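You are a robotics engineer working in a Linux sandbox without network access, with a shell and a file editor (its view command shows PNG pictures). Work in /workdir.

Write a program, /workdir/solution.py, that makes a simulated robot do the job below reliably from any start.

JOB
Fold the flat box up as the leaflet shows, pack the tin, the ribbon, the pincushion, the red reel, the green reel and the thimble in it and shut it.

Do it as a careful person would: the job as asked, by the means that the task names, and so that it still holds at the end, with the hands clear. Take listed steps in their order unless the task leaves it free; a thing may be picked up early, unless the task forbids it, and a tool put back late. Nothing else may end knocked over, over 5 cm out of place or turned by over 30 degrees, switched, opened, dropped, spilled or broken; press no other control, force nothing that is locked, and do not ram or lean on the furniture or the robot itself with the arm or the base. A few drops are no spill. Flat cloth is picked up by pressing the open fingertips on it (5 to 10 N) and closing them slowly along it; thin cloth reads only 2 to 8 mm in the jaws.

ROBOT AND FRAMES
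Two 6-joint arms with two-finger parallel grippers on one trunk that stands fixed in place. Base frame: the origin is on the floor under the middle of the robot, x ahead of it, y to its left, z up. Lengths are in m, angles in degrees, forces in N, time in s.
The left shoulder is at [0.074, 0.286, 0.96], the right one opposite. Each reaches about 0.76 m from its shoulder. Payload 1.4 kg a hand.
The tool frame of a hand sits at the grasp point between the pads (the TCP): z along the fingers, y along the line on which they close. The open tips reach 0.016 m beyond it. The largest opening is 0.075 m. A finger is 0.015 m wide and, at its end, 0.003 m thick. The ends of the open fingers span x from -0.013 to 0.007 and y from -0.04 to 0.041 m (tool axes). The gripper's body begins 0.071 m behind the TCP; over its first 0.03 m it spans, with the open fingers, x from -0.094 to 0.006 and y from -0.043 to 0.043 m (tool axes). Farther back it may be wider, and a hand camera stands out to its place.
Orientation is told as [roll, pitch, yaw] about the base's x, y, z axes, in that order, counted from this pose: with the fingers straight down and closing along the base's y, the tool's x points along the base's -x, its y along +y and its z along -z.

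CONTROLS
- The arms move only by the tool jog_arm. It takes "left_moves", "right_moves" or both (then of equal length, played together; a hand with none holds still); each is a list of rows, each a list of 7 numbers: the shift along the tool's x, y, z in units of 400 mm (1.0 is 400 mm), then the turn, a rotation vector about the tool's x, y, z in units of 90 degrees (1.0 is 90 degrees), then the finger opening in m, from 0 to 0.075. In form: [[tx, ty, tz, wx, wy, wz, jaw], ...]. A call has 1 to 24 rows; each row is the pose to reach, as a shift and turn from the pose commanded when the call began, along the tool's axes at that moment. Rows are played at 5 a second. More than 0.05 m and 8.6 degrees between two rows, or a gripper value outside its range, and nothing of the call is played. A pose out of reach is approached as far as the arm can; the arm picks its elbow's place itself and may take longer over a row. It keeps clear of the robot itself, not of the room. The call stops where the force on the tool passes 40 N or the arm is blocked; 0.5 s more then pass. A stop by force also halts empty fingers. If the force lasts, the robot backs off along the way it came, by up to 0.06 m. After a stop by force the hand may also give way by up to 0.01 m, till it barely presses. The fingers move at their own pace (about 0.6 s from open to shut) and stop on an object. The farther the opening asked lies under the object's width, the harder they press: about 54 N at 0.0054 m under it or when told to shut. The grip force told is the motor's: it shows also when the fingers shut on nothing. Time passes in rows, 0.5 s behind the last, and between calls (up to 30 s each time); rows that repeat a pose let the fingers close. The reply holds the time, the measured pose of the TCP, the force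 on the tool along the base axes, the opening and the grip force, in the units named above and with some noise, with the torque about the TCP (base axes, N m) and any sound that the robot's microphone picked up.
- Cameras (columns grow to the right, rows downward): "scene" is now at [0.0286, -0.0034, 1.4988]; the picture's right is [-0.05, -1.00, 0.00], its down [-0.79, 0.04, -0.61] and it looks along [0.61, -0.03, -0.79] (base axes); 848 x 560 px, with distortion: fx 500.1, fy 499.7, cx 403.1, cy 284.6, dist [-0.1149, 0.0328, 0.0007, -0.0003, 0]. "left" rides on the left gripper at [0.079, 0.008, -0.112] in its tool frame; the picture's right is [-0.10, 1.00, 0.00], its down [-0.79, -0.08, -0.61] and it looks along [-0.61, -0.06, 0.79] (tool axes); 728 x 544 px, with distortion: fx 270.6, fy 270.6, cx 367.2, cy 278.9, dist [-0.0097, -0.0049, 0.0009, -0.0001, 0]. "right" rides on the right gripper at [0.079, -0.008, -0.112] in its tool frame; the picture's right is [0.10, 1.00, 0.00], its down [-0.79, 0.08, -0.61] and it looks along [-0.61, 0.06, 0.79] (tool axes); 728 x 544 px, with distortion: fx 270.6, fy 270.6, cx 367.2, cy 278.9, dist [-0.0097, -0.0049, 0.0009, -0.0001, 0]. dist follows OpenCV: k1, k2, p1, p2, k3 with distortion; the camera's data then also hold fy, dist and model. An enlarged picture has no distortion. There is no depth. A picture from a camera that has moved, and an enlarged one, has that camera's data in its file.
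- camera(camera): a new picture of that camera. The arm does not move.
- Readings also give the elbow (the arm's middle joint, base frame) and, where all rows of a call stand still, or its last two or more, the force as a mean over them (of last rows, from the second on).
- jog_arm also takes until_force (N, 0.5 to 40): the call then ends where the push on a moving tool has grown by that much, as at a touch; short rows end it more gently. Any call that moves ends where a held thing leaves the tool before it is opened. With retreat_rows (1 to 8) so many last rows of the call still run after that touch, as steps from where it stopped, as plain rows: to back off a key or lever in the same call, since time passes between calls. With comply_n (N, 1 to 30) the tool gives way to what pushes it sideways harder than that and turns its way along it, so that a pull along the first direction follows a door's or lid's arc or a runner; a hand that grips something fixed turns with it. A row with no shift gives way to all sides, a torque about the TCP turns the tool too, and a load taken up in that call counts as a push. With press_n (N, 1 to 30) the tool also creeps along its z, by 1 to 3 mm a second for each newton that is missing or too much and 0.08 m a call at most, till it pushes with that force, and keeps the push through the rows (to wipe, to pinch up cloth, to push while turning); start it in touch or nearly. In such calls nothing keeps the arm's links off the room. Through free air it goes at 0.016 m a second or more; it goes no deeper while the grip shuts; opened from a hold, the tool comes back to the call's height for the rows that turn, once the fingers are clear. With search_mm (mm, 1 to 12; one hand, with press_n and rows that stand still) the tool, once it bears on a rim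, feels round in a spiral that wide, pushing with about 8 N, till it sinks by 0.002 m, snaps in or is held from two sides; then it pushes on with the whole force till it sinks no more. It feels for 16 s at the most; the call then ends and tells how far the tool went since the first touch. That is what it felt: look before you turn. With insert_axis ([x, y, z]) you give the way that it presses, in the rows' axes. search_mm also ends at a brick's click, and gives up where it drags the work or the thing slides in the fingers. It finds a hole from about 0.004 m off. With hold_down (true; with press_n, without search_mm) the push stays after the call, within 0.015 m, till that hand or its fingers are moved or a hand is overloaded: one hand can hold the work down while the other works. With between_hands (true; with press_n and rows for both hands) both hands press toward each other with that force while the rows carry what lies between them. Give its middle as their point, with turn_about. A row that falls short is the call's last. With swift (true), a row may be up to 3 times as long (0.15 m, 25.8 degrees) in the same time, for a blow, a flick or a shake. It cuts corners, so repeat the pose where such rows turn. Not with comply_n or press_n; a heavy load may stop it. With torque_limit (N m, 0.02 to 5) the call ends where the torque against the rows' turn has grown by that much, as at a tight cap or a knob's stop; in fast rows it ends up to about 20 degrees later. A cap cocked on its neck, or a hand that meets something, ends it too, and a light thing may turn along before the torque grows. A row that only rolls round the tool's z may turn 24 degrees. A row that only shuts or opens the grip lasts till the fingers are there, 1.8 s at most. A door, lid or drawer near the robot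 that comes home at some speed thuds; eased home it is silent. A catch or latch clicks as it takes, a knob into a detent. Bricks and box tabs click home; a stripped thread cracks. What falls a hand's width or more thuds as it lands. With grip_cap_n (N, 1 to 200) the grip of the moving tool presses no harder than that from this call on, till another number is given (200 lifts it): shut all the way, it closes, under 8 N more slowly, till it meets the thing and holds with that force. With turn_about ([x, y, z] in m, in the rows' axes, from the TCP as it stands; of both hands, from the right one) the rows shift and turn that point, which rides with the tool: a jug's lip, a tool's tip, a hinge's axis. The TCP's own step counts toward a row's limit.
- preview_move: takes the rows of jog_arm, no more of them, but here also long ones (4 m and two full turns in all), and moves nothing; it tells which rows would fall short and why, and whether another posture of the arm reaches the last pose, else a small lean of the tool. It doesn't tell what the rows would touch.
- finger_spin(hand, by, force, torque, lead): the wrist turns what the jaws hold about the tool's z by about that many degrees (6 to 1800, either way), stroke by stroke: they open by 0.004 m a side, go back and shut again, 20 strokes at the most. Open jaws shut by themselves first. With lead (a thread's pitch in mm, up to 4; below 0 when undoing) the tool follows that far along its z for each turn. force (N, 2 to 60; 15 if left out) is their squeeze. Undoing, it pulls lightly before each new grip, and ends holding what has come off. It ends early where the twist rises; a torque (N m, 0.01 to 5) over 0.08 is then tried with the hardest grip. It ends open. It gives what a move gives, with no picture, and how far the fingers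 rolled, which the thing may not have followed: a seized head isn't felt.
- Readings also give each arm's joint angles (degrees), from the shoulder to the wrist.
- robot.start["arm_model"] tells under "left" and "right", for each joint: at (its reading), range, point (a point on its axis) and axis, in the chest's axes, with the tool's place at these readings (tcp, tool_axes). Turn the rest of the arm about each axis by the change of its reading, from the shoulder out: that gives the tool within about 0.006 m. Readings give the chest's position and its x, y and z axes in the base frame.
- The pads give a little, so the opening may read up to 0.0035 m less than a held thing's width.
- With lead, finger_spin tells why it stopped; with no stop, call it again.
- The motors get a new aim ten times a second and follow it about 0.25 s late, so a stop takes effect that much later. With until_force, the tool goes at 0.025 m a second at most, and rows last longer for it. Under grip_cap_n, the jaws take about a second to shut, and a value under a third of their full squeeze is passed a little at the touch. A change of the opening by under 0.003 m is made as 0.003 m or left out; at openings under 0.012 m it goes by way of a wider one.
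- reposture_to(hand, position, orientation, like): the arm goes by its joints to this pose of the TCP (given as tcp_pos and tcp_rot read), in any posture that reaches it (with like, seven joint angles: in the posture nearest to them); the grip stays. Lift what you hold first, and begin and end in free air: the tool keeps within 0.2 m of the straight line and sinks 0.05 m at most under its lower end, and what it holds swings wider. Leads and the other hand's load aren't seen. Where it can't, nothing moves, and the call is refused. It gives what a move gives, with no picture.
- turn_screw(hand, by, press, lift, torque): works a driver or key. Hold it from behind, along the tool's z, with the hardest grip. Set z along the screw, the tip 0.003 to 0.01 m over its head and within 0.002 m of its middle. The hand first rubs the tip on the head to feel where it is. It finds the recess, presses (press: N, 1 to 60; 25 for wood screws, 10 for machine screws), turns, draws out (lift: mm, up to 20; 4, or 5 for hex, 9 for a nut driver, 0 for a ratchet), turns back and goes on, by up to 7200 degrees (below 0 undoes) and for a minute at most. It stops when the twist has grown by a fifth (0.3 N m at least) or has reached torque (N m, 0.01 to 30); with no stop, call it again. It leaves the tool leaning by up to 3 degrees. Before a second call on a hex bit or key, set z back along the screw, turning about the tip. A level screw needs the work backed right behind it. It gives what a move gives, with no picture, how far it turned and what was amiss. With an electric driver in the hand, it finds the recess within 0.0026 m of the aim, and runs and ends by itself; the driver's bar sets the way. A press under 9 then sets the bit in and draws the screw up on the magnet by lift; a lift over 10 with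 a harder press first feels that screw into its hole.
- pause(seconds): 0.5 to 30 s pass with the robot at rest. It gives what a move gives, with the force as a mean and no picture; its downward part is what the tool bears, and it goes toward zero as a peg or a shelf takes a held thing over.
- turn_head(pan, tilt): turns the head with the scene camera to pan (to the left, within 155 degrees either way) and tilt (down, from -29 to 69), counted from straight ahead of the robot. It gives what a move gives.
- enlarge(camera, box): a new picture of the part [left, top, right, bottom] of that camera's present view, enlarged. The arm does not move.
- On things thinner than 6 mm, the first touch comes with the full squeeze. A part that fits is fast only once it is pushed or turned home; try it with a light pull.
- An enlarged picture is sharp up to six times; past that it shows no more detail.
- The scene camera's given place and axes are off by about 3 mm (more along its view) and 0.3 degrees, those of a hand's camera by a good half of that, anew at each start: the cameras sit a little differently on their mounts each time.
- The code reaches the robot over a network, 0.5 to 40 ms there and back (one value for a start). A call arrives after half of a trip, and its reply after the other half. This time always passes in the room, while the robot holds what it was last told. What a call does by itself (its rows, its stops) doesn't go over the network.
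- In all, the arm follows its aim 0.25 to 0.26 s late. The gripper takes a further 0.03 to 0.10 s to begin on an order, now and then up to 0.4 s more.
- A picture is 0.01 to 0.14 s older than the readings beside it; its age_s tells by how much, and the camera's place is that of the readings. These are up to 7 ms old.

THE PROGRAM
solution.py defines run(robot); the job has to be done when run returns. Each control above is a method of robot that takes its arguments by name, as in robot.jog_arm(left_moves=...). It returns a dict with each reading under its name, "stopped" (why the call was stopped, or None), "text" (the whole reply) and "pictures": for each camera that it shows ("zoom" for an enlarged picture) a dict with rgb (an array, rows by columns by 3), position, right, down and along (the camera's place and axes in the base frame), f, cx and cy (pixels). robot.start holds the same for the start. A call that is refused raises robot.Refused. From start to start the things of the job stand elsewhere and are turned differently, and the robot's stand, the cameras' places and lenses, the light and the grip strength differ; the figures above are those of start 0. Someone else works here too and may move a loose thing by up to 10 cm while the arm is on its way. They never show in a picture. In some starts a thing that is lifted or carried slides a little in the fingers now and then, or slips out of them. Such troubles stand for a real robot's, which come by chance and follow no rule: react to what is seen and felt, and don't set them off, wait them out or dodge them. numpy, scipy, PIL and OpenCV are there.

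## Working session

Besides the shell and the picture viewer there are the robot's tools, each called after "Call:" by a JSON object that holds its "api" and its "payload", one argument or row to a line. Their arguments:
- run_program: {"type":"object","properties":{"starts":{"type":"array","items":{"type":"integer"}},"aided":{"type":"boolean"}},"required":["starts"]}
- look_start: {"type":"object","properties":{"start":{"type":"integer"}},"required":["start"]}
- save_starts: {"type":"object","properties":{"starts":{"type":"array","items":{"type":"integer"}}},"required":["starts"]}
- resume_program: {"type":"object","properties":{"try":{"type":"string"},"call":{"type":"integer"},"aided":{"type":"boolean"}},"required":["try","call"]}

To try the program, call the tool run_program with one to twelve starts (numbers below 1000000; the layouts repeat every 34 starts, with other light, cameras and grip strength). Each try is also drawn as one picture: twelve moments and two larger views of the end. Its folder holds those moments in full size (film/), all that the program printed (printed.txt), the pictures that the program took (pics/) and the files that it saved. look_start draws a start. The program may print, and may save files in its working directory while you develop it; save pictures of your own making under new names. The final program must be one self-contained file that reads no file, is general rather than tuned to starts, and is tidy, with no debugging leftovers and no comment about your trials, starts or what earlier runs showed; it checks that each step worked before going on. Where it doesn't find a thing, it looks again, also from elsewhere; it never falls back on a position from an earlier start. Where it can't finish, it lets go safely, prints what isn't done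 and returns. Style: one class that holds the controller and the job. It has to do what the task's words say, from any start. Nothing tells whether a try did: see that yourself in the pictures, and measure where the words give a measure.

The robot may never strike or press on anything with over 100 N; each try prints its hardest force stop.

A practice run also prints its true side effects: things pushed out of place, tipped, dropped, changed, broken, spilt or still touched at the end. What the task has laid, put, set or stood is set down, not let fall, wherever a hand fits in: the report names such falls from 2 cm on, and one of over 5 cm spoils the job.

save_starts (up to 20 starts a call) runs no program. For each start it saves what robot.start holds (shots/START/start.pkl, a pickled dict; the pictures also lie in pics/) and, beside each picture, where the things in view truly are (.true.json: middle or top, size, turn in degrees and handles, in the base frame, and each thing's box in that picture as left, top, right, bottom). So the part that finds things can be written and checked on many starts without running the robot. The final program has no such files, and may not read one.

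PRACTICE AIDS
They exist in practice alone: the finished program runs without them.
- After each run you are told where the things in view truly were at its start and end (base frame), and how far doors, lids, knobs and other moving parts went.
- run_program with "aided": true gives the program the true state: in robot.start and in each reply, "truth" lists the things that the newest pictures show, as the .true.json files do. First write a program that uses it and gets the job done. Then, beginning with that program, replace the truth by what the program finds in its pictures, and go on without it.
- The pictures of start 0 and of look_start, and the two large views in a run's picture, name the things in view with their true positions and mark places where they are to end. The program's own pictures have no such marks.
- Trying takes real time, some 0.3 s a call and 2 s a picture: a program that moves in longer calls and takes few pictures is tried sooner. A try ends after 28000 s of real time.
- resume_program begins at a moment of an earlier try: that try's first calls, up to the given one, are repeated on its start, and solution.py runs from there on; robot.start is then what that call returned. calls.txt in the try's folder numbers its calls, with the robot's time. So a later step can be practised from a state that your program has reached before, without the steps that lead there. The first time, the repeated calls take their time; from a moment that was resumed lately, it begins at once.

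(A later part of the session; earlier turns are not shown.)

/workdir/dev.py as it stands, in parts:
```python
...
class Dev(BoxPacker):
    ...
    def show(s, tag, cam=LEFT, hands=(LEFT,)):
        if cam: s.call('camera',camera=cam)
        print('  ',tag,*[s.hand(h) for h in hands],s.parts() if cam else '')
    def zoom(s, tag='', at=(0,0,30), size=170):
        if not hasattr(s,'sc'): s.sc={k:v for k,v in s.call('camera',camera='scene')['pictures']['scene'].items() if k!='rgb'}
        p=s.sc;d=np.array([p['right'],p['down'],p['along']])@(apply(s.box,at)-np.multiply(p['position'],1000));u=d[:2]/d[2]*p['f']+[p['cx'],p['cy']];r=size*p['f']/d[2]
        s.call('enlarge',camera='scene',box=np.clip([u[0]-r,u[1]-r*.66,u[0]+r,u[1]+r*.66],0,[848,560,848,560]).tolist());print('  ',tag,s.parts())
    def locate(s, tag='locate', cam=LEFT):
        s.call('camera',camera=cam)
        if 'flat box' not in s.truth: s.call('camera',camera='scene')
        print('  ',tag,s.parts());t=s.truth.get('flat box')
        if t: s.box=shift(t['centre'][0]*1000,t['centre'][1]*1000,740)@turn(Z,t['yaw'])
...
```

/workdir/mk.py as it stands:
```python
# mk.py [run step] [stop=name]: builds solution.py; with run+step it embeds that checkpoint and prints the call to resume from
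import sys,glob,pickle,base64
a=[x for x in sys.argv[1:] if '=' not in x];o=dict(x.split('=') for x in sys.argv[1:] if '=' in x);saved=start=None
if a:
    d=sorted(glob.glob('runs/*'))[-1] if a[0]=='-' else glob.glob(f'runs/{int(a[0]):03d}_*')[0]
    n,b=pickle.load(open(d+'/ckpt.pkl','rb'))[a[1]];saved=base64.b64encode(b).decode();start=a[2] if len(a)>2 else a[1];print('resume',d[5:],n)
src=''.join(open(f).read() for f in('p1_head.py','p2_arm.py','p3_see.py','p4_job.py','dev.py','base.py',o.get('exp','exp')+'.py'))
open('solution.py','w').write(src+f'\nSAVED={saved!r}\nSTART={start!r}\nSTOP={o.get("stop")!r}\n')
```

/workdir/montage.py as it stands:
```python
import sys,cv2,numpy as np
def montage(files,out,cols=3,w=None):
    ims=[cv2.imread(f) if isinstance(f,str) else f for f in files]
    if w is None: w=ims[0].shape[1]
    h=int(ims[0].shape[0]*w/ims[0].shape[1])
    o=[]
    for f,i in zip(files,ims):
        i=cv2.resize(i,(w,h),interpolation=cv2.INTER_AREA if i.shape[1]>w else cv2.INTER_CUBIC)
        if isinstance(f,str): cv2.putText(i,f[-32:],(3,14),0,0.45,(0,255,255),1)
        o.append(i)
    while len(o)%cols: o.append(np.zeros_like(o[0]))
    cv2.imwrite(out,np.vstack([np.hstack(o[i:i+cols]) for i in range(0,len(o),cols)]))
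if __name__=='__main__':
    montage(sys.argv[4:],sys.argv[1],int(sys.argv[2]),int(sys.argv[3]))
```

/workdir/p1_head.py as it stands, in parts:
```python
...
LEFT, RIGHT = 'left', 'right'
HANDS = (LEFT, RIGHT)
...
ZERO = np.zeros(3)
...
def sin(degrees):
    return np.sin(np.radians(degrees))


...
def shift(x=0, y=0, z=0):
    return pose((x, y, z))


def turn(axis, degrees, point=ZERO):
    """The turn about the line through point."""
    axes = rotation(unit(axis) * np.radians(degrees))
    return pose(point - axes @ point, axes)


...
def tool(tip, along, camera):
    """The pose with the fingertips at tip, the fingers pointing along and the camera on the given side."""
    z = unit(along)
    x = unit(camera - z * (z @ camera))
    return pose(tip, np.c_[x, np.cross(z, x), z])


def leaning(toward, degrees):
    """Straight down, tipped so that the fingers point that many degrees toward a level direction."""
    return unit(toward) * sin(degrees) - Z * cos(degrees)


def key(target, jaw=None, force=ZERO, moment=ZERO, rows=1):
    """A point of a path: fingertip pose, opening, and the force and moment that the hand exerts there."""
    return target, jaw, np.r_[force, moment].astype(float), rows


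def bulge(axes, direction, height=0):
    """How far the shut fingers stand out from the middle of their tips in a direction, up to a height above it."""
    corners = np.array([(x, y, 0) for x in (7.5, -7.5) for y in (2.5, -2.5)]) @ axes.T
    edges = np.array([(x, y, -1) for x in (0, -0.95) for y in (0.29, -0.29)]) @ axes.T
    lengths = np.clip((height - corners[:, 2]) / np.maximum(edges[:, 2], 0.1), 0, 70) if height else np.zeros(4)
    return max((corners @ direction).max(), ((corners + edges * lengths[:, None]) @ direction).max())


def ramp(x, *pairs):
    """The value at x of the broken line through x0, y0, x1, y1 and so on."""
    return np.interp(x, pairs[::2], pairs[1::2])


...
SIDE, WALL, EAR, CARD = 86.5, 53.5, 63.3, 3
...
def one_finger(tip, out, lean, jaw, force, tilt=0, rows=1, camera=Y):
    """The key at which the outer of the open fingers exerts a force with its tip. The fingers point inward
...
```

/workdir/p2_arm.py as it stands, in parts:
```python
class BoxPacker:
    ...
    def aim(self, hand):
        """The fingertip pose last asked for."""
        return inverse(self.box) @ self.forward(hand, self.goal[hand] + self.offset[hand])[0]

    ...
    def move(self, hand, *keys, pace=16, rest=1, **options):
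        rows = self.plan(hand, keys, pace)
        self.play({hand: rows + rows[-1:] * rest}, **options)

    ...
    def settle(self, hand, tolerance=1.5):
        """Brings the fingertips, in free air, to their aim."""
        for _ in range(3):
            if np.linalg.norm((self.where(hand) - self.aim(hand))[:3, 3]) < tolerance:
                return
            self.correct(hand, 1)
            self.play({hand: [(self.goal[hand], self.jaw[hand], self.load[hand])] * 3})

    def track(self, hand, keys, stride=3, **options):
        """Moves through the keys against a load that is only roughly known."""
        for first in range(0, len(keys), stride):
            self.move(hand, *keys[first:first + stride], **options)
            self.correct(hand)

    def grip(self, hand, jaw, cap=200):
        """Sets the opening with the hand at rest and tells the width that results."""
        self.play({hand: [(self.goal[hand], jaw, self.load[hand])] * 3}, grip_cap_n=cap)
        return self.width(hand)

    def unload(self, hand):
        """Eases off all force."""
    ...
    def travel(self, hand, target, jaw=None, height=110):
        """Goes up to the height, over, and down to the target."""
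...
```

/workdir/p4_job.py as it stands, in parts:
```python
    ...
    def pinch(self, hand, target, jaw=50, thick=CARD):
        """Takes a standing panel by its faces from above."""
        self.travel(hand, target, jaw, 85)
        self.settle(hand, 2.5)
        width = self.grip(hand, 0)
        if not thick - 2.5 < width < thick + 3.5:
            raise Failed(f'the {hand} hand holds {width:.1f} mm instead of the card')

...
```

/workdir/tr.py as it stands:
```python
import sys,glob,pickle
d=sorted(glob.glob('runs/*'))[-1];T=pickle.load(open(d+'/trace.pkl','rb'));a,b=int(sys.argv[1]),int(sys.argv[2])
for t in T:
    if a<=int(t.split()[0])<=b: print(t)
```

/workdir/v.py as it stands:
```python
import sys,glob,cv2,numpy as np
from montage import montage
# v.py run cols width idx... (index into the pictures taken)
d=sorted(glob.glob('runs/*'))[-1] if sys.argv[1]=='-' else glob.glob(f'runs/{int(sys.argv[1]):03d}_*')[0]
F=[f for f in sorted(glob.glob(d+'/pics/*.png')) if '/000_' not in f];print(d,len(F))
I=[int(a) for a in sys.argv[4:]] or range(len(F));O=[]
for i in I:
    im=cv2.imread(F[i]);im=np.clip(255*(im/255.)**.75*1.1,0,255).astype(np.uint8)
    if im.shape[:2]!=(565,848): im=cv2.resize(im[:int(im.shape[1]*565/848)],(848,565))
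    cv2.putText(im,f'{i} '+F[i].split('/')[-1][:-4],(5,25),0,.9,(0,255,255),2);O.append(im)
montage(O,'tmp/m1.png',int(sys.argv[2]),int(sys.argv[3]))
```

View /workdir/tmp/m1.png

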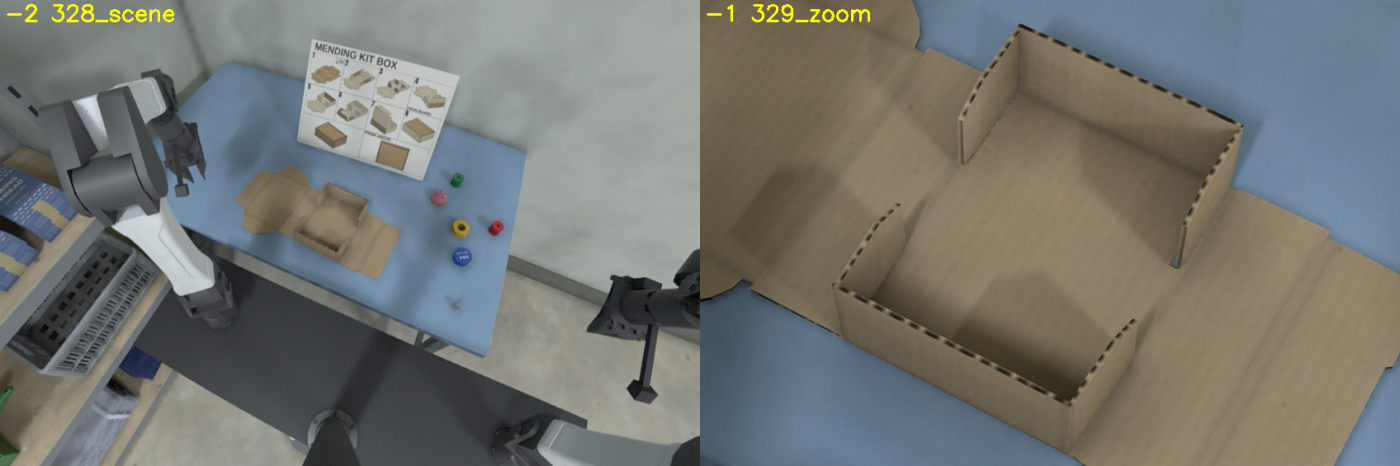

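```bash
cd /workdir && cat > e3.py <<'EOF'
def front1(s):
    s.unload(RIGHT);s.move(RIGHT,key(shift(y=-30,z=60)@s.aim(RIGHT)))
    t=turn(X,-18)@tool(ZERO,-Z,-X);t=shift(25,32,CARD+bulge(t[:3,:3],-Z))@t
    s.travel(LEFT,shift(z=14)@t,0);s.settle(LEFT,3)
    s.move(LEFT,key(t,rows=3),key(t,force=-Z*21-Y*3,rows=4))
    def at(y,z,H,V=0,tilt=0,rows=1): return one_finger(np.array([-5,y,z+7*sin(tilt)]),-Y,7,50,Y*H+Z*V,tilt,rows,-X)
    s.travel(RIGHT,*at(-185,12,0)[:2],height=60);s.settle(RIGHT)
    s.move(RIGHT,at(-182,0,0,-5,rows=4),at(-177,0,6,-5,rows=4),at(-177,0,6,-12,rows=3),at(-177,0,9,-12,rows=3))
    s.show('seated',RIGHT,HANDS)
    s.move(RIGHT,at(-177,0,9,rows=5),at(-176.5,8,9,2,rows=6),at(-174,18,9,2,rows=7),at(-168,30,8,1.5,rows=6))
    s.show('lift',RIGHT,HANDS)
    s.move(RIGHT,at(-158,38,7,1,4,rows=4),at(-140,38,6,1,10,rows=4))
    s.show('lift2',RIGHT,HANDS);s.zoom()
    s.track(RIGHT,[at(y,38,5,1,ramp(y,-140,10,-70,30)) for y in range(-130,-69,10)],4)
    s.show('up',RIGHT,HANDS);s.zoom()
    s.unload(RIGHT);s.move(RIGHT,at(-110,45,0,0,25),at(-135,90,0,0,25),at(-150,125,0,0,25))
    s.show('free',RIGHT,HANDS)
def front2(s):
    def at(y,z,lean,jaw,H=0,V=0,rows=1):
        hand=turn(X,lean)@turn(Y,-30)@tool(ZERO,-Z,-X);tip=np.array([-5,y,z]);mid=tip-hand[:3,1]*np.sign(hand[1,1])*jaw/2;F=Y*H+Z*V
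        return key(shift(*mid)@hand,jaw,F,np.cross(tip-mid,F),rows)
    s.move(RIGHT,at(-165,125,25,20),at(-150,70,25,20),at(-110,72,25,40,2),at(-72,88,22,70,5))
    s.show('push',RIGHT,HANDS)
    s.track(RIGHT,[at(-58,90,22,70,6,-1),at(-44,86,22,70,5,-3),at(-33,76,20,70,4,-5),at(-28,64,18,70,2,-6)],2)
    s.show('over',RIGHT,HANDS);s.zoom()
    s.unload(LEFT);s.move(LEFT,key(shift(y=15,z=50)@s.aim(LEFT)),key(shift(y=90,z=110)@s.aim(LEFT)))
    s.track(RIGHT,[at(-26,52,14,66,1,-7),at(-25,40,10,60,0,-7),at(-27,28,5,52,0,-6),at(-31,17,0,42,0,-4)],2)
    s.show('down',RIGHT);s.zoom()
    s.move(RIGHT,at(-45,13,0,26,0,-2,rows=3))
    print(s.grip(RIGHT,0,30));s.show('pinched',RIGHT,(RIGHT,))
    s.unload(RIGHT);s.grip(RIGHT,40);s.move(RIGHT,key(shift(z=90)@s.aim(RIGHT)));s.locate('done',RIGHT);s.zoom()
STEPS=[('front1',front1),('front2',front2)]
FOLDS={}
EOF
python3 mk.py 41 fin front1 exp=e3 && python3 dry.py -v | cut -c1-170
```

```text
resume 041_start19 281
   seated l(25,32,3.8) e(-0,0,-0) w3.0 f(5,-0,0) r(-5,-152,3.0) e(-0,-0,-0) w50.0 f(1,1,12) 
   lift l(25,32,3.8) e(-0,0,-0) w3.0 f(5,-0,0) r(-5,-143,33.0) e(-0,-0,-0) w50.0 f(1,1,12) 
   lift2 l(25,32,3.8) e(-0,0,-0) w3.0 f(5,-0,0) r(-5,-115,42.3) e(-0,-0,-0) w50.0 f(1,1,12) 
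    
   up l(25,32,3.8) e(-0,0,-0) w3.0 f(5,-0,0) r(-5,-45,44.5) e(-0,0,-0) w50.0 f(1,1,12) 
    
   free l(25,32,3.8) e(-0,0,-0) w3.0 f(5,-0,0) r(-5,-125,131.0) e(-0,-0,-0) w50.0 f(1,1,12) 
  front1   cmd -16/310 slip 5/310 cplate 56/310 hands 34/310 low 28/281/r far 545/316 !!
   push l(25,32,3.8) e(-0,0,-0) w3.0 f(5,-0,0) r(-5,-104,74.9) e(-0,0,-0) w70.0 f(1,1,12) 
   over l(25,32,3.8) e(-0,0,-0) w3.0 f(5,-0,0) r(-5,-61,53.2) e(-0,0,-0) w70.0 f(1,1,12) 
    
   down l(25,122,113.8) e(-0,0,-0) w3.0 f(5,-0,0) 
    
3.0
   pinched r(-5,-58,13.0) e(-0,-0,-0) w3.0 f(1,1,12) 
   done 
    
  front2   cmd 44/324 slip 33/328 cplate 42/324 hands 52/324 low 53/319/l far 546/330 
```

```bash
cd /workdir && sed -i 's/turn(X,-18)@tool(ZERO,-Z,-X);t=shift(25,32,/turn(X,-22)@turn(Y,8)@tool(ZERO,-Z,-X);t=shift(32,30,/; s/force=-Z\*21-Y\*3/force=-Z*21/' e3.py && sed -i 's/def at(y,z,H,V=0,tilt=0,rows=1): return one_finger(np.array(\[-5,y,z+7\*sin(tilt)\]),-Y,7,50,/def at(y,z,H,V=0,tilt=0,rows=1): return one_finger(np.array([ramp(y,-160,-5,-80,-25),y,z+7*sin(tilt)]),-Y,7,ramp(y,-130,50,-80,36),/; s/range(-130,-69,10)/range(-130,-73,8)/' e3.py && python3 mk.py 41 fin front1 exp=e3 && python3 dry.py | cut -c1-170
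```

```text
resume 041_start19 281
  front1   cmd 3/310 slip 18/310 cplate 37/310 hands 50/310 low 28/281/r far 576/316 !!
  front2   cmd 61/347 slip 61/328 cplate 42/324 hands 66/324 low 42/319/l far 577/330 
```

```bash
cd /workdir && python3 dry.py @309 @310 @311 | cut -c1-170
```

```text
309 1 [57, 66, 58] [(36, 32), (35, 32)]
309 2 [49, 57, 50] [(36, 32), (36, 32)]
309 3 [43, 49, 42] [(36, 32), (36, 32)]
309 4 [34, 42, 36] [(37, 32), (36, 32)]
309 5 [34, 42, 36] [(37, 32), (36, 32)]
311 1 [25, 35, 31] [(37, 32), (36, 32)]
311 2 [14, 31, 24] [(37, 32), (36, 32)]
311 3 [8, 27, 23] [(37, 32), (37, 32)]
311 4 [3, 21, 18] [(37, 32), (37, 32)]
311 5 [3, 21, 18] [(37, 32), (37, 32)]
  front1   cmd 3/310 slip 18/310 cplate 37/310 hands 50/310 low 28/281/r far 576/316 !!
  front2   cmd 61/347 slip 61/328 cplate 42/324 hands 66/324 low 42/319/l far 577/330 
```

View /workdir/tmp/m1.png

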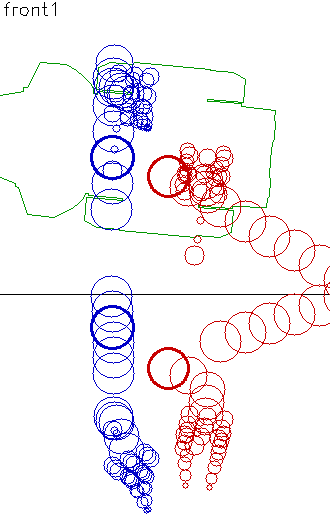

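```bash
cd /workdir && sed -i 's/turn(X,-22)@turn(Y,8)@tool(ZERO,-Z,-X);t=shift(32,30,/turn(X,-24)@tool(ZERO,-Z,-X);t=shift(22,26,/' e3.py && sed -i 's/ramp(y,-160,-5,-80,-25),y,z+7\*sin(tilt)\]),-Y,7,ramp(y,-130,50,-80,36),/-5,y,z+7*sin(tilt)]),-Y,ramp(y,-140,7,-85,17),50,/; s/range(-130,-73,8)/range(-130,-77,7)/; s/ramp(y,-140,10,-70,30)/ramp(y,-140,10,-80,20)/' e3.py && python3 mk.py 41 fin front1 exp=e3 && python3 dry.py | cut -c1-170
```

```text
resume 041_start19 281
  front1   cmd 42/314 slip 24/310 cplate 58/316 hands 54/310 low 28/281/r far 543/316 
  front2   cmd 52/328 slip 39/328 cplate 42/324 hands 55/324 low 50/319/l far 544/330 
```

Call:
{"api": "resume_program", "payload": {
  "try": "041_start19",
  "call": 281,
  "aided": true
}}

```text
start 19: the program ran to its end; ended at 394 s after 82 calls; force stops 0; side effects: none; picture: runs/042_start19/film.png
truly, at the start (base frame, m): flat box middle [0.356, 0.097, 0.741], turned -3.0 degrees; tin middle [0.455, -0.147, 0.75], turned -59.0 degrees; flat box inside top [0.356, 0.099, 0.743], turned -3.0 degrees; ribbon middle [0.536, -0.123, 0.75], turned -149.0 degrees; pincushion middle [0.611, -0.041, 0.754], turned -13.0 degrees; red reel middle [0.578, -0.215, 0.755], turned -128.0 degrees; green reel middle [0.695, -0.074, 0.755], turned -25.0 degrees; thimble middle [0.322, -0.168, 0.751], turned -140.0 degrees; flat box left side middle [0.243, 0.103, 0.741], turned to -0.0 degrees (shut 90.0, open 0.0); flat box back wall middle [0.361, 0.19, 0.741], turned to -0.0 degrees (shut 90.0, open 0.0); flat box left back ear middle [0.249, 0.196, 0.741], turned to 0.0 degrees (shut 90.0, open 0.0); flat box front wall middle [0.351, 0.004, 0.741], turned to -0.0 degrees (shut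 90.0, open 0.0); flat box left front ear middle [0.238, 0.011, 0.741], turned to -0.0 degrees (shut 90.0, open 0.0); flat box wall top middle [0.349, -0.026, 0.741], turned to -0.0 degrees (shut 90.0, open 0.0); flat box right side middle [0.469, 0.091, 0.741], turned to -0.0 degrees (shut 90.0, open 0.0); flat box inner wall middle [0.347, -0.055, 0.741], turned to -0.0 degrees (shut 90.0, open 0.0)
truly, at the end (base frame, m): flat box middle [0.395, 0.2, 0.742], turned -6.0 degrees; tin middle [0.455, -0.147, 0.75], turned -59.0 degrees; flat box inside top [0.395, 0.202, 0.743], turned -6.0 degrees; ribbon middle [0.536, -0.123, 0.75], turned -149.0 degrees; pincushion middle [0.611, -0.041, 0.754], turned -13.0 degrees; red reel middle [0.578, -0.215, 0.755], turned -128.0 degrees; green reel middle [0.695, -0.074, 0.755], turned -25.0 degrees; flat box left front ear middle [0.332, 0.14, 0.767], turned to 83.5 degrees (shut 90.0, open 0.0); flat box right front ear middle [0.451, 0.131, 0.773], turned to 89.6 degrees (shut 90.0, open 0.0); flat box right back ear middle [0.465, 0.264, 0.773], turned to 75.3 degrees (shut 90.0, open 0.0); flat box front wall middle [0.386, 0.108, 0.742], turned to 0.0 degrees (shut 90.0, open 0.0); flat box left side middle [0.31, 0.209, 0.768], turned to 91.4 degrees (shut 90.0, open 0.0); flat box back wall middle [0.405, 0.293, 0.742], turned to -0.0 degrees (shut 90.0, open 0.0); flat box wall top middle [0.383, 0.078, 0.742], turned to 3.8 degrees (shut 90.0, open 0.0); flat box right side middle [0.486, 0.191, 0.768], turned to 79.7 degrees (shut 90.0, open 0.0); flat box lid middle [0.414, 0.381, 0.742], turned to -0.0 degrees (shut 90.0, open 0.0)
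truly, parts that move: flat box left side turns from 90 (shut) to 0 (open) degrees: -0 at the start, -0 to 91.8 on the way, 91.4 at the end; flat box back wall turns from 90 (shut) to 0 (open) degrees: -0 at the start, -0.9 to 0.5 on the way, -0 at the end; flat box left back ear turns from 90 (shut) to 0 (open) degrees: 0 at the start, -35.8 to 156.8 on the way, 87.4 at the end; flat box front wall turns from 90 (shut) to 0 (open) degrees: -0 at the start, -6.1 to 5.9 on the way, 0 at the end; flat box left front ear turns from 90 (shut) to 0 (open) degrees: -0 at the start, -35.8 to 156.5 on the way, 83.5 at the end; flat box wall top turns from 90 (shut) to 0 (open) degrees: -0 at the start, -0.1 to 10.9 on the way, 3.8 at the end; flat box right side turns from 90 (shut) to 0 (open) degrees: -0 at the start, -0 to 91.8 on the way, 79.7 at the end; flat box inner wall turns from 90 (shut) to 0 (open) degrees: -0 at the start, -1.3 to 10.4 on the way, -1.2 at the end
# front1 281 t330
   seated l(34,31,0.2) e(12,5,-4) w0.0 f(1,-0,20) r(-7,-153,2.2) e(-2,-1,-1) w50.6 f(-5,-15,12) rbe=78 rs=80 lbe=87 rfe=90 box(1,0,1 y0 t0)
   lift l(33,31,0.1) e(11,5,-4) w0.0 f(1,1,21) r(-6,-146,36.2) e(-1,-3,3) w50.9 f(-1,-12,2) iw=10 wt=11 rbe=77 rs=80 fw=6 lbe=87 lfe=87 box(1,1,1 y0 t0)
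   lift2 l(33,32,0.2) e(11,6,-4) w0.0 f(-0,-0,20) r(-6,-80,53.6) e(-1,35,11) w49.9 f(1,4,-2) rbe=77 lfe=87 rs=80 wt=4 rfe=90 lbe=87 box(1,2,1 y0 t0)
    rbe=77 lfe=87 rs=80 wt=4 rfe=90 lbe=87 box(1,2,1 y0 t0)
   up l(33,32,0.2) e(11,6,-4) w0.0 f(-1,-1,20) r(-3,-46,55.5) e(2,11,8) w49.9 f(1,-2,-1) rbe=77 lfe=87 rs=80 rfe=90 lbe=87 ls=91 wt=4 box(1,2,1 y0 t0)
    rbe=77 lfe=87 rs=80 rfe=90 lbe=87 ls=91 wt=4 box(1,2,1 y0 t0)
   free l(33,32,0.2) e(11,6,-4) w0.0 f(-2,0,20) r(-8,-125,124.8) e(-3,0,-6) w49.9 f(-1,0,-3) rbe=77 rs=80 lbe=87 rfe=90 ls=91 lfe=87 wt=4 box(1,2,1 y0 t0)
# front2 331 t373
   push l(33,32,0.2) e(11,6,-4) w0.0 f(-2,-1,20) r(-4,-71,98.0) e(1,34,23) w70.1 f(-2,-5,-0) rbe=77 rs=80 lfe=87 lbe=87 rfe=90 wt=4 ls=91 box(1,2,1 y0 t0)
   over l(33,32,0.2) e(11,6,-4) w0.0 f(-1,-1,19) r(-18,-92,24.7) e(-13,-31,-28) w70.1 f(-2,-6,1) lfe=87 rbe=76 wt=4 rs=80 rfe=90 lbe=87 box(1,2,1 y0 t0)
    lfe=87 rbe=76 wt=4 rs=80 rfe=90 lbe=87 box(1,2,1 y0 t0)
   down l(19,117,111.2) e(-3,1,-3) w0.0 f(-5,-3,0) lfe=87 rfe=90 ls=91 wt=4 rs=80 lbe=87 rbe=75 box(-0,2,2 y0 t0)
    lfe=87 rfe=90 ls=91 wt=4 rs=80 lbe=87 rbe=75 box(-0,2,2 y0 t0)
0.3
   pinched r(1,-52,15.3) e(6,6,2) w0.3 f(2,6,-2) lfe=86 rfe=90 wt=4 ls=92 rs=80 rbe=75 lbe=87 box(-3,1,2 y-1 t0)
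   done lfe=84 rfe=90 rbe=75 ls=91 wt=4 rs=80 box(-4,-7,2 y-1 t0)
    lfe=84 rfe=90 rbe=75 ls=91 wt=4 rs=80 box(0,0,2 y0 t0)
# end 363 t394
```

```bash
cd /workdir && python3 v.py 42 3 520 0 1 2 4 && python3 tr.py 282 306 | cut -c1-150
```

```text
runs/042_start19 17
283 j r(15,-165,8.2) e(-1,0,3) w0.0 f(-1,-2,-0) q[ 33 47 116 -31 59 54]
285 j r(15,-196,62.3) e(-1,-0,-3) w0.0 f(3,2,-2) q[ 29 34 121 -22 58 51]
287 j l(15,27,36.8) e(-7,1,-4) w0.0 f(-1,0,2) q[ 0 43 93 47 66 -9]
289 j l(19,27,14.4) e(-3,1,-4) w0.0 f(1,1,1) q[ 0 46 93 43 66 -9]
291 j l(20,26,14.5) e(-2,-0,-4) w0.0 f(3,0,1) q[ 0 46 93 43 66 -9]
293 j l(20,26,14.6) e(-2,0,-3) w0.0 f(3,1,-1) q[ 0 46 93 43 65 -9]
295 j l(22,26,17.9) e(0,0,-0) w0.0 f(3,0,-2) q[ 0 46 93 43 66 -9]
297 j l(33,30,0.5) e(11,4,-4) w0.0 f(-1,-1,20) q[ 1 47 94 38 68 -10]
299 j r(-4,-162,39.5) e(1,-2,2) w49.9 f(-0,0,2) q[44 54 67 49 85 44]
301 j r(-7,-164,11.2) e(-2,-4,-4) w49.9 f(2,2,1) q[44 57 68 46 85 44]
303 j r(-7,-164,11.7) e(-2,-3,-3) w49.9 f(-5,-5,1) q[44 57 68 46 85 44]
305 j r(-1,-156,18.8) e(4,4,4) w49.9 f(-5,-5,1) q[44 57 67 46 85 44]
```

View /workdir/tmp/m1.png

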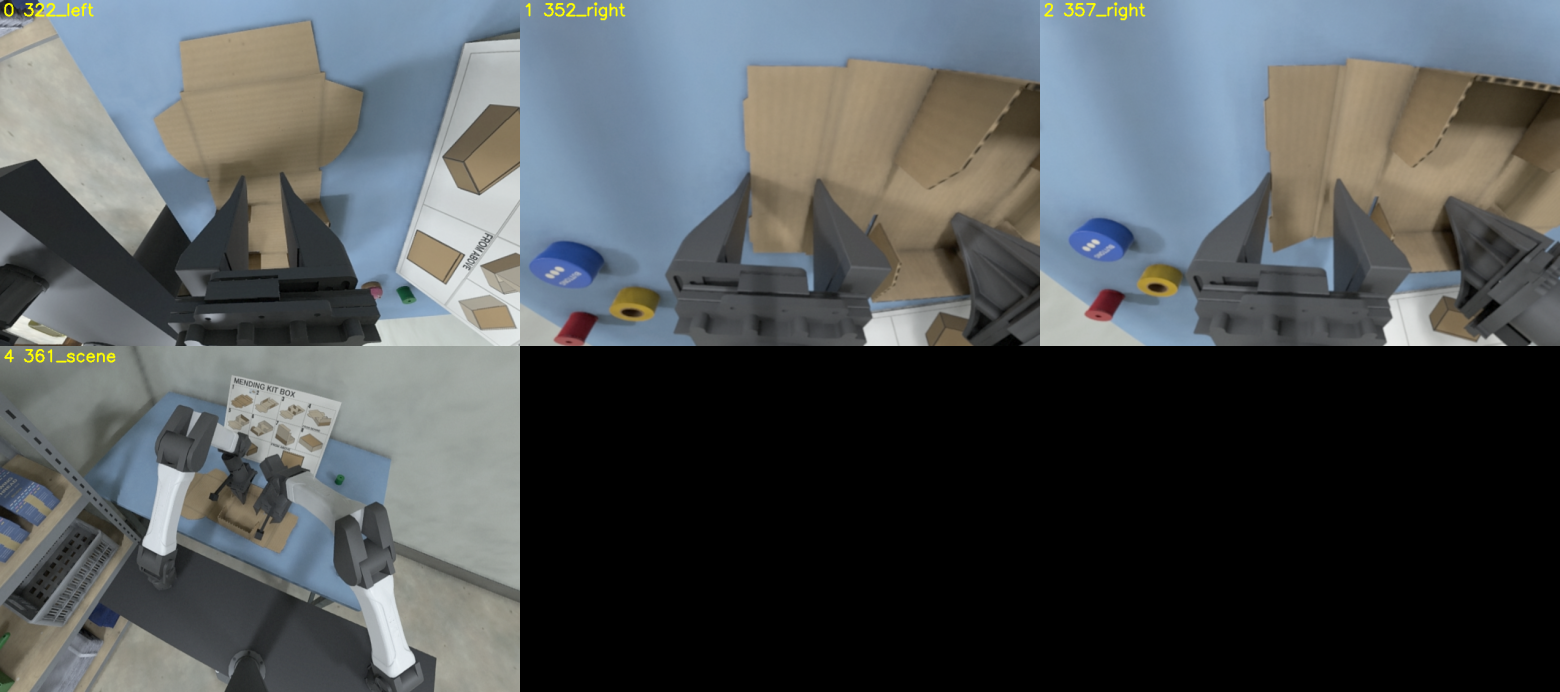

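```bash
cd /workdir && cat > e3.py <<'EOF'
def rat(y,z,lean,jaw,H=0,V=0,rows=1):
    tilt=ramp(lean,0,28,30,0)
    hand=turn(X,lean)@turn(Y,-tilt)@tool(ZERO,-Z,-X);tip=np.array([-35,y,z]);mid=tip-hand[:3,1]*np.sign(hand[1,1])*jaw/2;F=Y*H+Z*V
    return key(shift(*mid)@hand,jaw,F,np.cross(tip-mid,F),rows)
def front1(s):
    at=rat
    s.unload(RIGHT);s.move(RIGHT,key(shift(y=-45,z=20)@s.aim(RIGHT)))
    ear=np.array([-52,EAR,20]);t=tool(ear,leaning(X,15),-X)
    s.pinch(LEFT,t,40)
    s.travel(RIGHT,at(-200,12,47,0)[0],0,height=30)
    s.move(LEFT,key(shift(z=24)@turn(X,-6,ear)@t,rows=5))
    s.show('raised',RIGHT,HANDS)
    s.move(RIGHT,at(-152,12,47,0),at(-150,42,47,0))
    s.move(LEFT,key(t,rows=5),key(t,force=-14*Z,rows=3))
    s.show('lowered',RIGHT,HANDS)
    s.track(RIGHT,[at(-138,50,47,0,1,2),at(-125,61,47,0,2,2),at(-110,72,44,10,2,1.5),at(-92,82,40,25,3,1),at(-74,87,36,45,3,0)],5)
    s.show('up',RIGHT,HANDS);s.zoom()
def front2(s):
    at=rat
    s.track(RIGHT,[at(-58,89,32,60,4,-1),at(-44,85,30,70,4,-3),at(-33,76,28,70,3,-4),at(-28,64,26,70,2,-5)],2)
    s.show('over',RIGHT,HANDS);s.zoom()
    s.unload(LEFT);s.grip(LEFT,30);s.move(LEFT,key(shift(z=50)@s.aim(LEFT)),key(shift(y=90,z=110)@s.aim(LEFT)))
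    s.track(RIGHT,[at(-26,52,18,66,1,-6),at(-25,40,12,60,0,-6),at(-27,28,5,52,0,-5),at(-31,17,0,42,0,-3)],2)
    s.show('down',RIGHT,(RIGHT,));s.zoom()
    s.move(RIGHT,at(-48,13,0,26,0,-2,rows=3))
    print(s.grip(RIGHT,0,30));s.show('pinched',RIGHT,(RIGHT,))
    s.unload(RIGHT);s.grip(RIGHT,40);s.move(RIGHT,key(shift(z=90)@s.aim(RIGHT)));s.locate('done',RIGHT);s.zoom()
STEPS=[('front1',front1),('front2',front2)]
FOLDS={}
EOF
python3 mk.py 41 fin front1 exp=e3 && python3 dry.py | cut -c1-170
```

```text
resume 041_start19 281
  front1   cmd 51/303 slip 54/303 cplate 25/300 hands 92/303 low 28/281/r far 488/283 !!
  front2   cmd 27/310 slip 21/314 cplate 25/308 hands 48/310 low 64/326/r far 427/318 !!
```

```bash
cd /workdir && sed -i 's/leaning(X,15)/leaning(X,6)/; s/np.array(\[-35,y,z\])/np.array([-28,y,z])/; s/at(-44,85,30,70,4,-3),at(-33,76,28,70,3,-4),at(-28,64,26,70,2,-5)/at(-44,85,32,66,4,-3),at(-33,76,32,66,3,-4),at(-28,66,32,66,2,-5)/; s/at(-58,89,32,60/at(-58,89,34,60/' e3.py && python3 mk.py 41 fin front1 exp=e3 && python3 dry.py | cut -c1-170
```

```text
resume 041_start19 281
  front1   cmd 54/303 slip 55/303 cplate 56/300 hands 91/303 low 28/281/r far 488/283 
  front2   cmd 28/308 slip 21/314 cplate 37/335 hands 49/316 low 64/326/r far 447/316 
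```

Call:
{"api": "resume_program", "payload": {
  "try": "041_start19",
  "call": 281,
  "aided": true
}}

```text
start 19: the program ran to its end; ended at 370 s after 52 calls; force stops 0; side effects: kit box front is still touched; kit box inner is still touched; picture: runs/043_start19/film.png
truly, at the start (base frame, m): flat box middle [0.356, 0.097, 0.741], turned -3.0 degrees; tin middle [0.455, -0.147, 0.75], turned -59.0 degrees; flat box inside top [0.356, 0.099, 0.743], turned -3.0 degrees; ribbon middle [0.536, -0.123, 0.75], turned -149.0 degrees; pincushion middle [0.611, -0.041, 0.754], turned -13.0 degrees; red reel middle [0.578, -0.215, 0.755], turned -128.0 degrees; green reel middle [0.695, -0.074, 0.755], turned -25.0 degrees; thimble middle [0.322, -0.168, 0.751], turned -140.0 degrees; flat box left side middle [0.243, 0.103, 0.741], turned to -0.0 degrees (shut 90.0, open 0.0); flat box back wall middle [0.361, 0.19, 0.741], turned to -0.0 degrees (shut 90.0, open 0.0); flat box left back ear middle [0.249, 0.196, 0.741], turned to 0.0 degrees (shut 90.0, open 0.0); flat box front wall middle [0.351, 0.004, 0.741], turned to -0.0 degrees (shut 90.0, open 0.0); flat box left front ear middle [0.238, 0.011, 0.741], turned to -0.0 degrees (shut 90.0, open 0.0); flat box wall top middle [0.349, -0.026, 0.741], turned to -0.0 degrees (shut 90.0, open 0.0); flat box right side middle [0.469, 0.091, 0.741], turned to -0.0 degrees (shut 90.0, open 0.0); flat box inner wall middle [0.347, -0.055, 0.741], turned to -0.0 degrees (shut 90.0, open 0.0)
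truly, at the end (base frame, m): flat box middle [0.422, 0.208, 0.742], turned -4.0 degrees; tin middle [0.455, -0.147, 0.75], turned -59.0 degrees; flat box inside top [0.422, 0.21, 0.743], turned -4.0 degrees; ribbon middle [0.536, -0.123, 0.75], turned -149.0 degrees; pincushion middle [0.611, -0.041, 0.754], turned -13.0 degrees; red reel middle [0.578, -0.215, 0.755], turned -128.0 degrees; green reel middle [0.695, -0.074, 0.755], turned -25.0 degrees; flat box left front ear middle [0.361, 0.149, 0.767], turned to 89.6 degrees (shut 90.0, open 0.0); flat box inner wall middle [0.418, 0.156, 0.77], turned to 74.8 degrees (shut 90.0, open 0.0); flat box front wall middle [0.417, 0.141, 0.768], turned to 88.8 degrees (shut 90.0, open 0.0); flat box left side middle [0.336, 0.214, 0.768], turned to 91.3 degrees (shut 90.0, open 0.0); flat box wall top middle [0.417, 0.144, 0.795], turned to 88.5 degrees (shut 90.0, open 0.0); flat box right front ear middle [0.474, 0.141, 0.768], turned to 89.5 degrees (shut 90.0, open 0.0); flat box left back ear middle [0.37, 0.275, 0.767], turned to 89.7 degrees (shut 90.0, open 0.0); flat box left lid wing middle [0.333, 0.399, 0.742], turned to 0.1 degrees (shut 90.0, open 0.0); flat box right side middle [0.508, 0.202, 0.768], turned to 90.1 degrees (shut 90.0, open 0.0)
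truly, parts that move: flat box left side turns from 90 (shut) to 0 (open) degrees: -0 at the start, -0 to 91.8 on the way, 91.3 at the end; flat box back wall turns from 90 (shut) to 0 (open) degrees: -0 at the start, -0.1 to 1.8 on the way, 0 at the end; flat box left back ear turns from 90 (shut) to 0 (open) degrees: 0 at the start, 0 to 100 on the way, 89.7 at the end; flat box front wall turns from 90 (shut) to 0 (open) degrees: -0 at the start, -0 to 90.5 on the way, 88.8 at the end; flat box left front ear turns from 90 (shut) to 0 (open) degrees: -0 at the start, -0 to 90.1 on the way, 89.6 at the end; flat box wall top turns from 90 (shut) to 0 (open) degrees: -0 at the start, -0 to 97.8 on the way, 88.5 at the end; flat box right side turns from 90 (shut) to 0 (open) degrees: -0 at the start, -0 to 90.5 on the way, 90.1 at the end; flat box inner wall turns from 90 (shut) to 0 (open) degrees: -0 at the start, -0 to 74.8 on the way, 74.8 at the end
# front1 281 t330
   raised l(-45,61,51.4) e(7,-2,7) w1.9 f(0,0,-4) r(-25,-198,17.0) e(3,2,5) w0.0 f(-3,-2,2) lbe=92 ls=85 rbe=90 lfe=87 box(7,-2,32 y1 t8)
   lowered l(-54,59,17.3) e(-2,-5,-3) w2.2 f(4,2,13) r(-27,-156,33.6) e(1,-6,-8) w0.0 f(0,-1,-3) lbe=94 iw=7 wt=8 ls=92 bw=2 fw=21 lfe=88 rbe=90 box(3,1,4 y4 t2)
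   up l(-54,59,17.2) e(-2,-4,-3) w1.9 f(3,2,11) r(-25,-83,84.2) e(3,9,10) w45.1 f(-4,-6,2) lbe=97 iw=5 wt=6 ls=92 lfe=90 fw=90 rbe=90 rfe=90 box(5,7,3 y7 t1)
    lbe=97 iw=5 wt=6 ls=92 lfe=90 fw=90 rbe=90 rfe=90 box(5,7,3 y7 t1)
# front2 312 t354
   over l(-54,59,17.1) e(-2,-4,-3) w2.2 f(3,0,12) r(-25,-57,45.1) e(3,-1,-3) w65.9 f(-3,-6,6) lbe=100 lfe=90 wt=69 fw=90 iw=15 ls=92 rfe=93 rbe=90 box(8,12,1 y10 t0)
    lbe=100 lfe=90 wt=69 fw=90 iw=15 ls=92 rfe=93 rbe=90 box(8,12,1 y10 t0)
   down r(-31,-56,14.1) e(-3,-4,-3) w41.0 f(-4,-5,1) lfe=90 ls=91 iw=48 fw=88 wt=97 lbe=90 rfe=90 box(20,-4,2 y1 t0)
    lfe=90 ls=91 iw=48 fw=88 wt=97 lbe=90 rfe=90 box(20,-4,2 y1 t0)
   restate r(-27,-58,13.2) e(0,0,-0) w24.6 f(-0,-2,0)
FAILED the arm was stopped: stopped in row 4 (right hand): the held thing left the tool; the commanded pose is now the measured one
328 j r(-31,-56,14.1) e(-3,-4,-3) w41.0 f(-4,-5,1) q[ 63 69 44 52 115 60]
332 j r(-27,-58,13.2) e(1,3,0) w24.6 f(-0,-2,0) q[ 62 66 51 45 115 60] STOP
```

```bash
cd /workdir && python3 v.py 43 3 520 1 3 6 7 8 9
```

```text
runs/043_start19 10
```

View /workdir/tmp/m1.png

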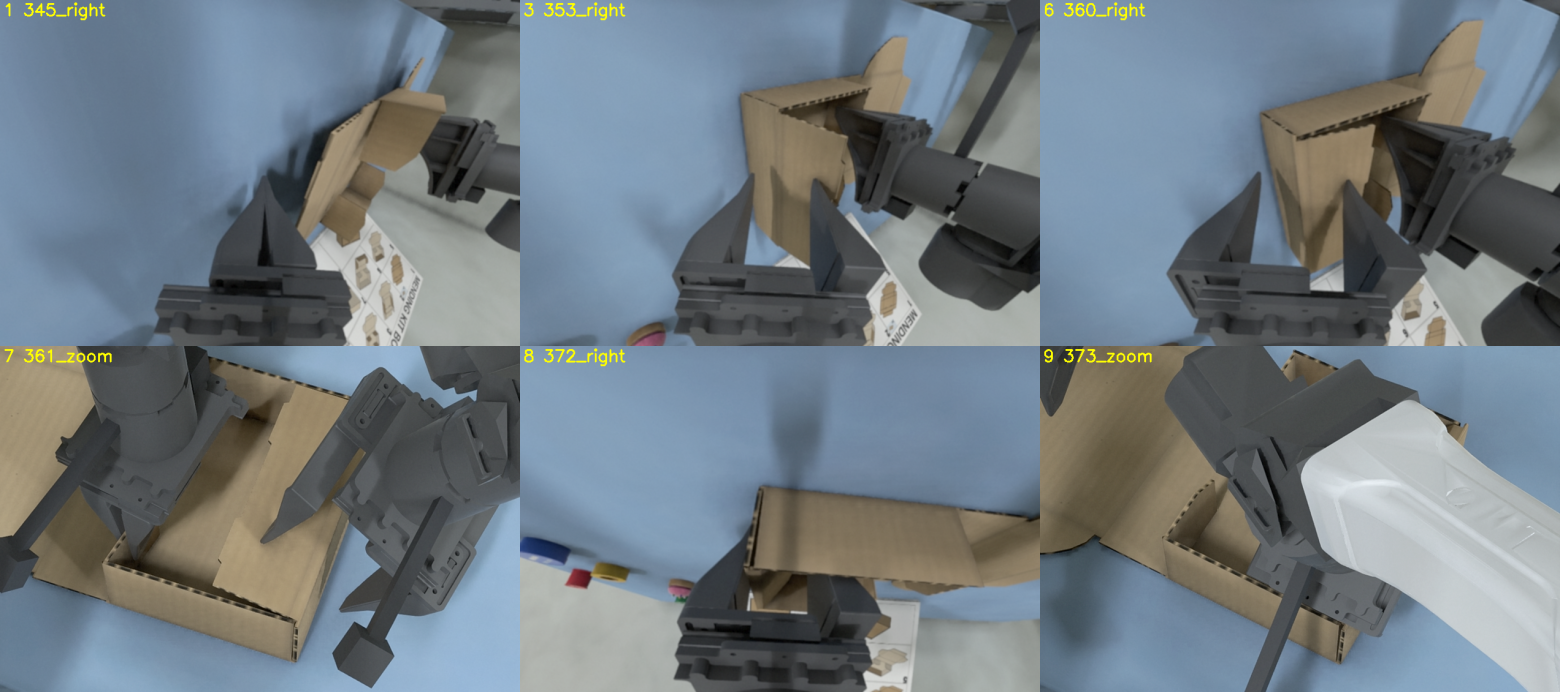

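```bash
cd /workdir && cat maps.py | head -40 && cat lay.py | head -30 && ls shots | tr '\n' ' ' && ls tmp | head -30
```

```text
exec(open('lib0.py').read());exec(open('model0.py').read())
from montage import montage
import json
O=[];res=.004
for s in range(20):
    p=pickle.load(open(f'shots/{s}/start.pkl','rb'))['pictures']['scene']
    X,Y=np.meshgrid(np.arange(0.92,0.0,-res),np.arange(0.72,-0.44,-res),indexing='ij')
    P=np.stack([X,Y,X*0+.74],-1);uv=project(p,P).astype(np.float32)
    d=(P-p['position']);bad=(d@p['along'])/np.linalg.norm(d,axis=2)<0.6;uv[bad]=-1
    im=np.clip(cv2.remap(p['rgb'],uv[...,0],uv[...,1],cv2.INTER_LINEAR)[...,::-1]*1.4,0,255).astype(np.uint8)
    f=lambda x,y:(int((0.72-y)/res),int((.92-x)/res))
    for x in np.arange(0,.91,.1):
        for y in np.arange(-.4,.71,.1): cv2.circle(im,f(x,y),1,(0,0,255) if abs(y)<1e-6 or abs(x-.5)<1e-6 else (0,255,255),-1)
    T={t['name']:t for c in('scene','left','right') for t in json.load(open(f'shots/{s}/pics/000_{c}.true.json'))['things']};t=T['flat box']
    Q=OUT@Rz(t['yaw'])[:2,:2].T+t['centre'][:2];cv2.polylines(im,[np.array([f(*q) for q in Q])],True,(0,255,0))
    for n in ['tin','ribbon','pincushion','red reel','green reel','thimble']:
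        if n in T: cv2.circle(im,f(*T[n]['centre'][:2]),6,(255,0,255),1)
    cv2.putText(im,str(s),(5,20),0,.7,(255,255,255),2);O.append(im)
cv2.imwrite('tmp/m1.png',np.vstack([np.hstack(O[i:i+5]) for i in range(0,20,5)]))
exec(open('lib0.py').read());exec(open('model0.py').read())
import json
N=['tin','ribbon','pincushion','red reel','green reel','thimble']
def items(s):
    T={}
    for k in (s,s+34):
        Tk={t['name']:t for c in('scene','left','right') for t in json.load(open(f'shots/{k}/pics/000_{c}.true.json'))['things']}
        if k==s: T=Tk
    return T
if __name__=='__main__':
  for s in range(20):
    T=items(s);I=[(np.array(T[n]['centre'][:2]),T[n]['size'][0]/2) for n in N if n in T];x0=T['flat box']['centre'][0];o=''
    for yaw in(-30,0,30):
        best=None
        for xc in (np.clip(x0,.36,.43),):
            for yc in np.arange(.4,-.05,-.005):
                Q=((OUT@Rz(yaw)[:2,:2].T+[xc,yc])*1000).astype(np.float32)
                if max(cv2.pointPolygonTest(Q,tuple(p*1000),True)+r*1000 for p,r in I)>-20: break
            o+='  yaw%d yc %.2f r %.2f'%(yaw,yc,np.hypot(xc-.06,yc+.3))
    print(s,len(I),'xc %.2f'%xc,o,' far item r %.2f'%max(np.hypot(p[0]-.06,p[1]+.3) for p,r in I),'near x %.2f'%min(p[0] for p,r in I))

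0 1 10 11 12 13 14 15 16 17 18 19 2 3 34 35 36 37 38 39 4 40 41 42 43 44 45 46 47 48 49 5 50 51 52 53 6 7 8 9 cal1.pkl
f10.png
f11.png
f12.png
f13.png
f14.png
f16.png
f17.png
f18.png
f19.png
f20.png
f21.png
f22.png
f23.png
f24.png
f6.png
f7.png
f8.png
f9.png
m1.png
m2.png
rect.png
t1.py
```

```bash
cd /workdir && python3 maps.py
```

```text
(no output)
```

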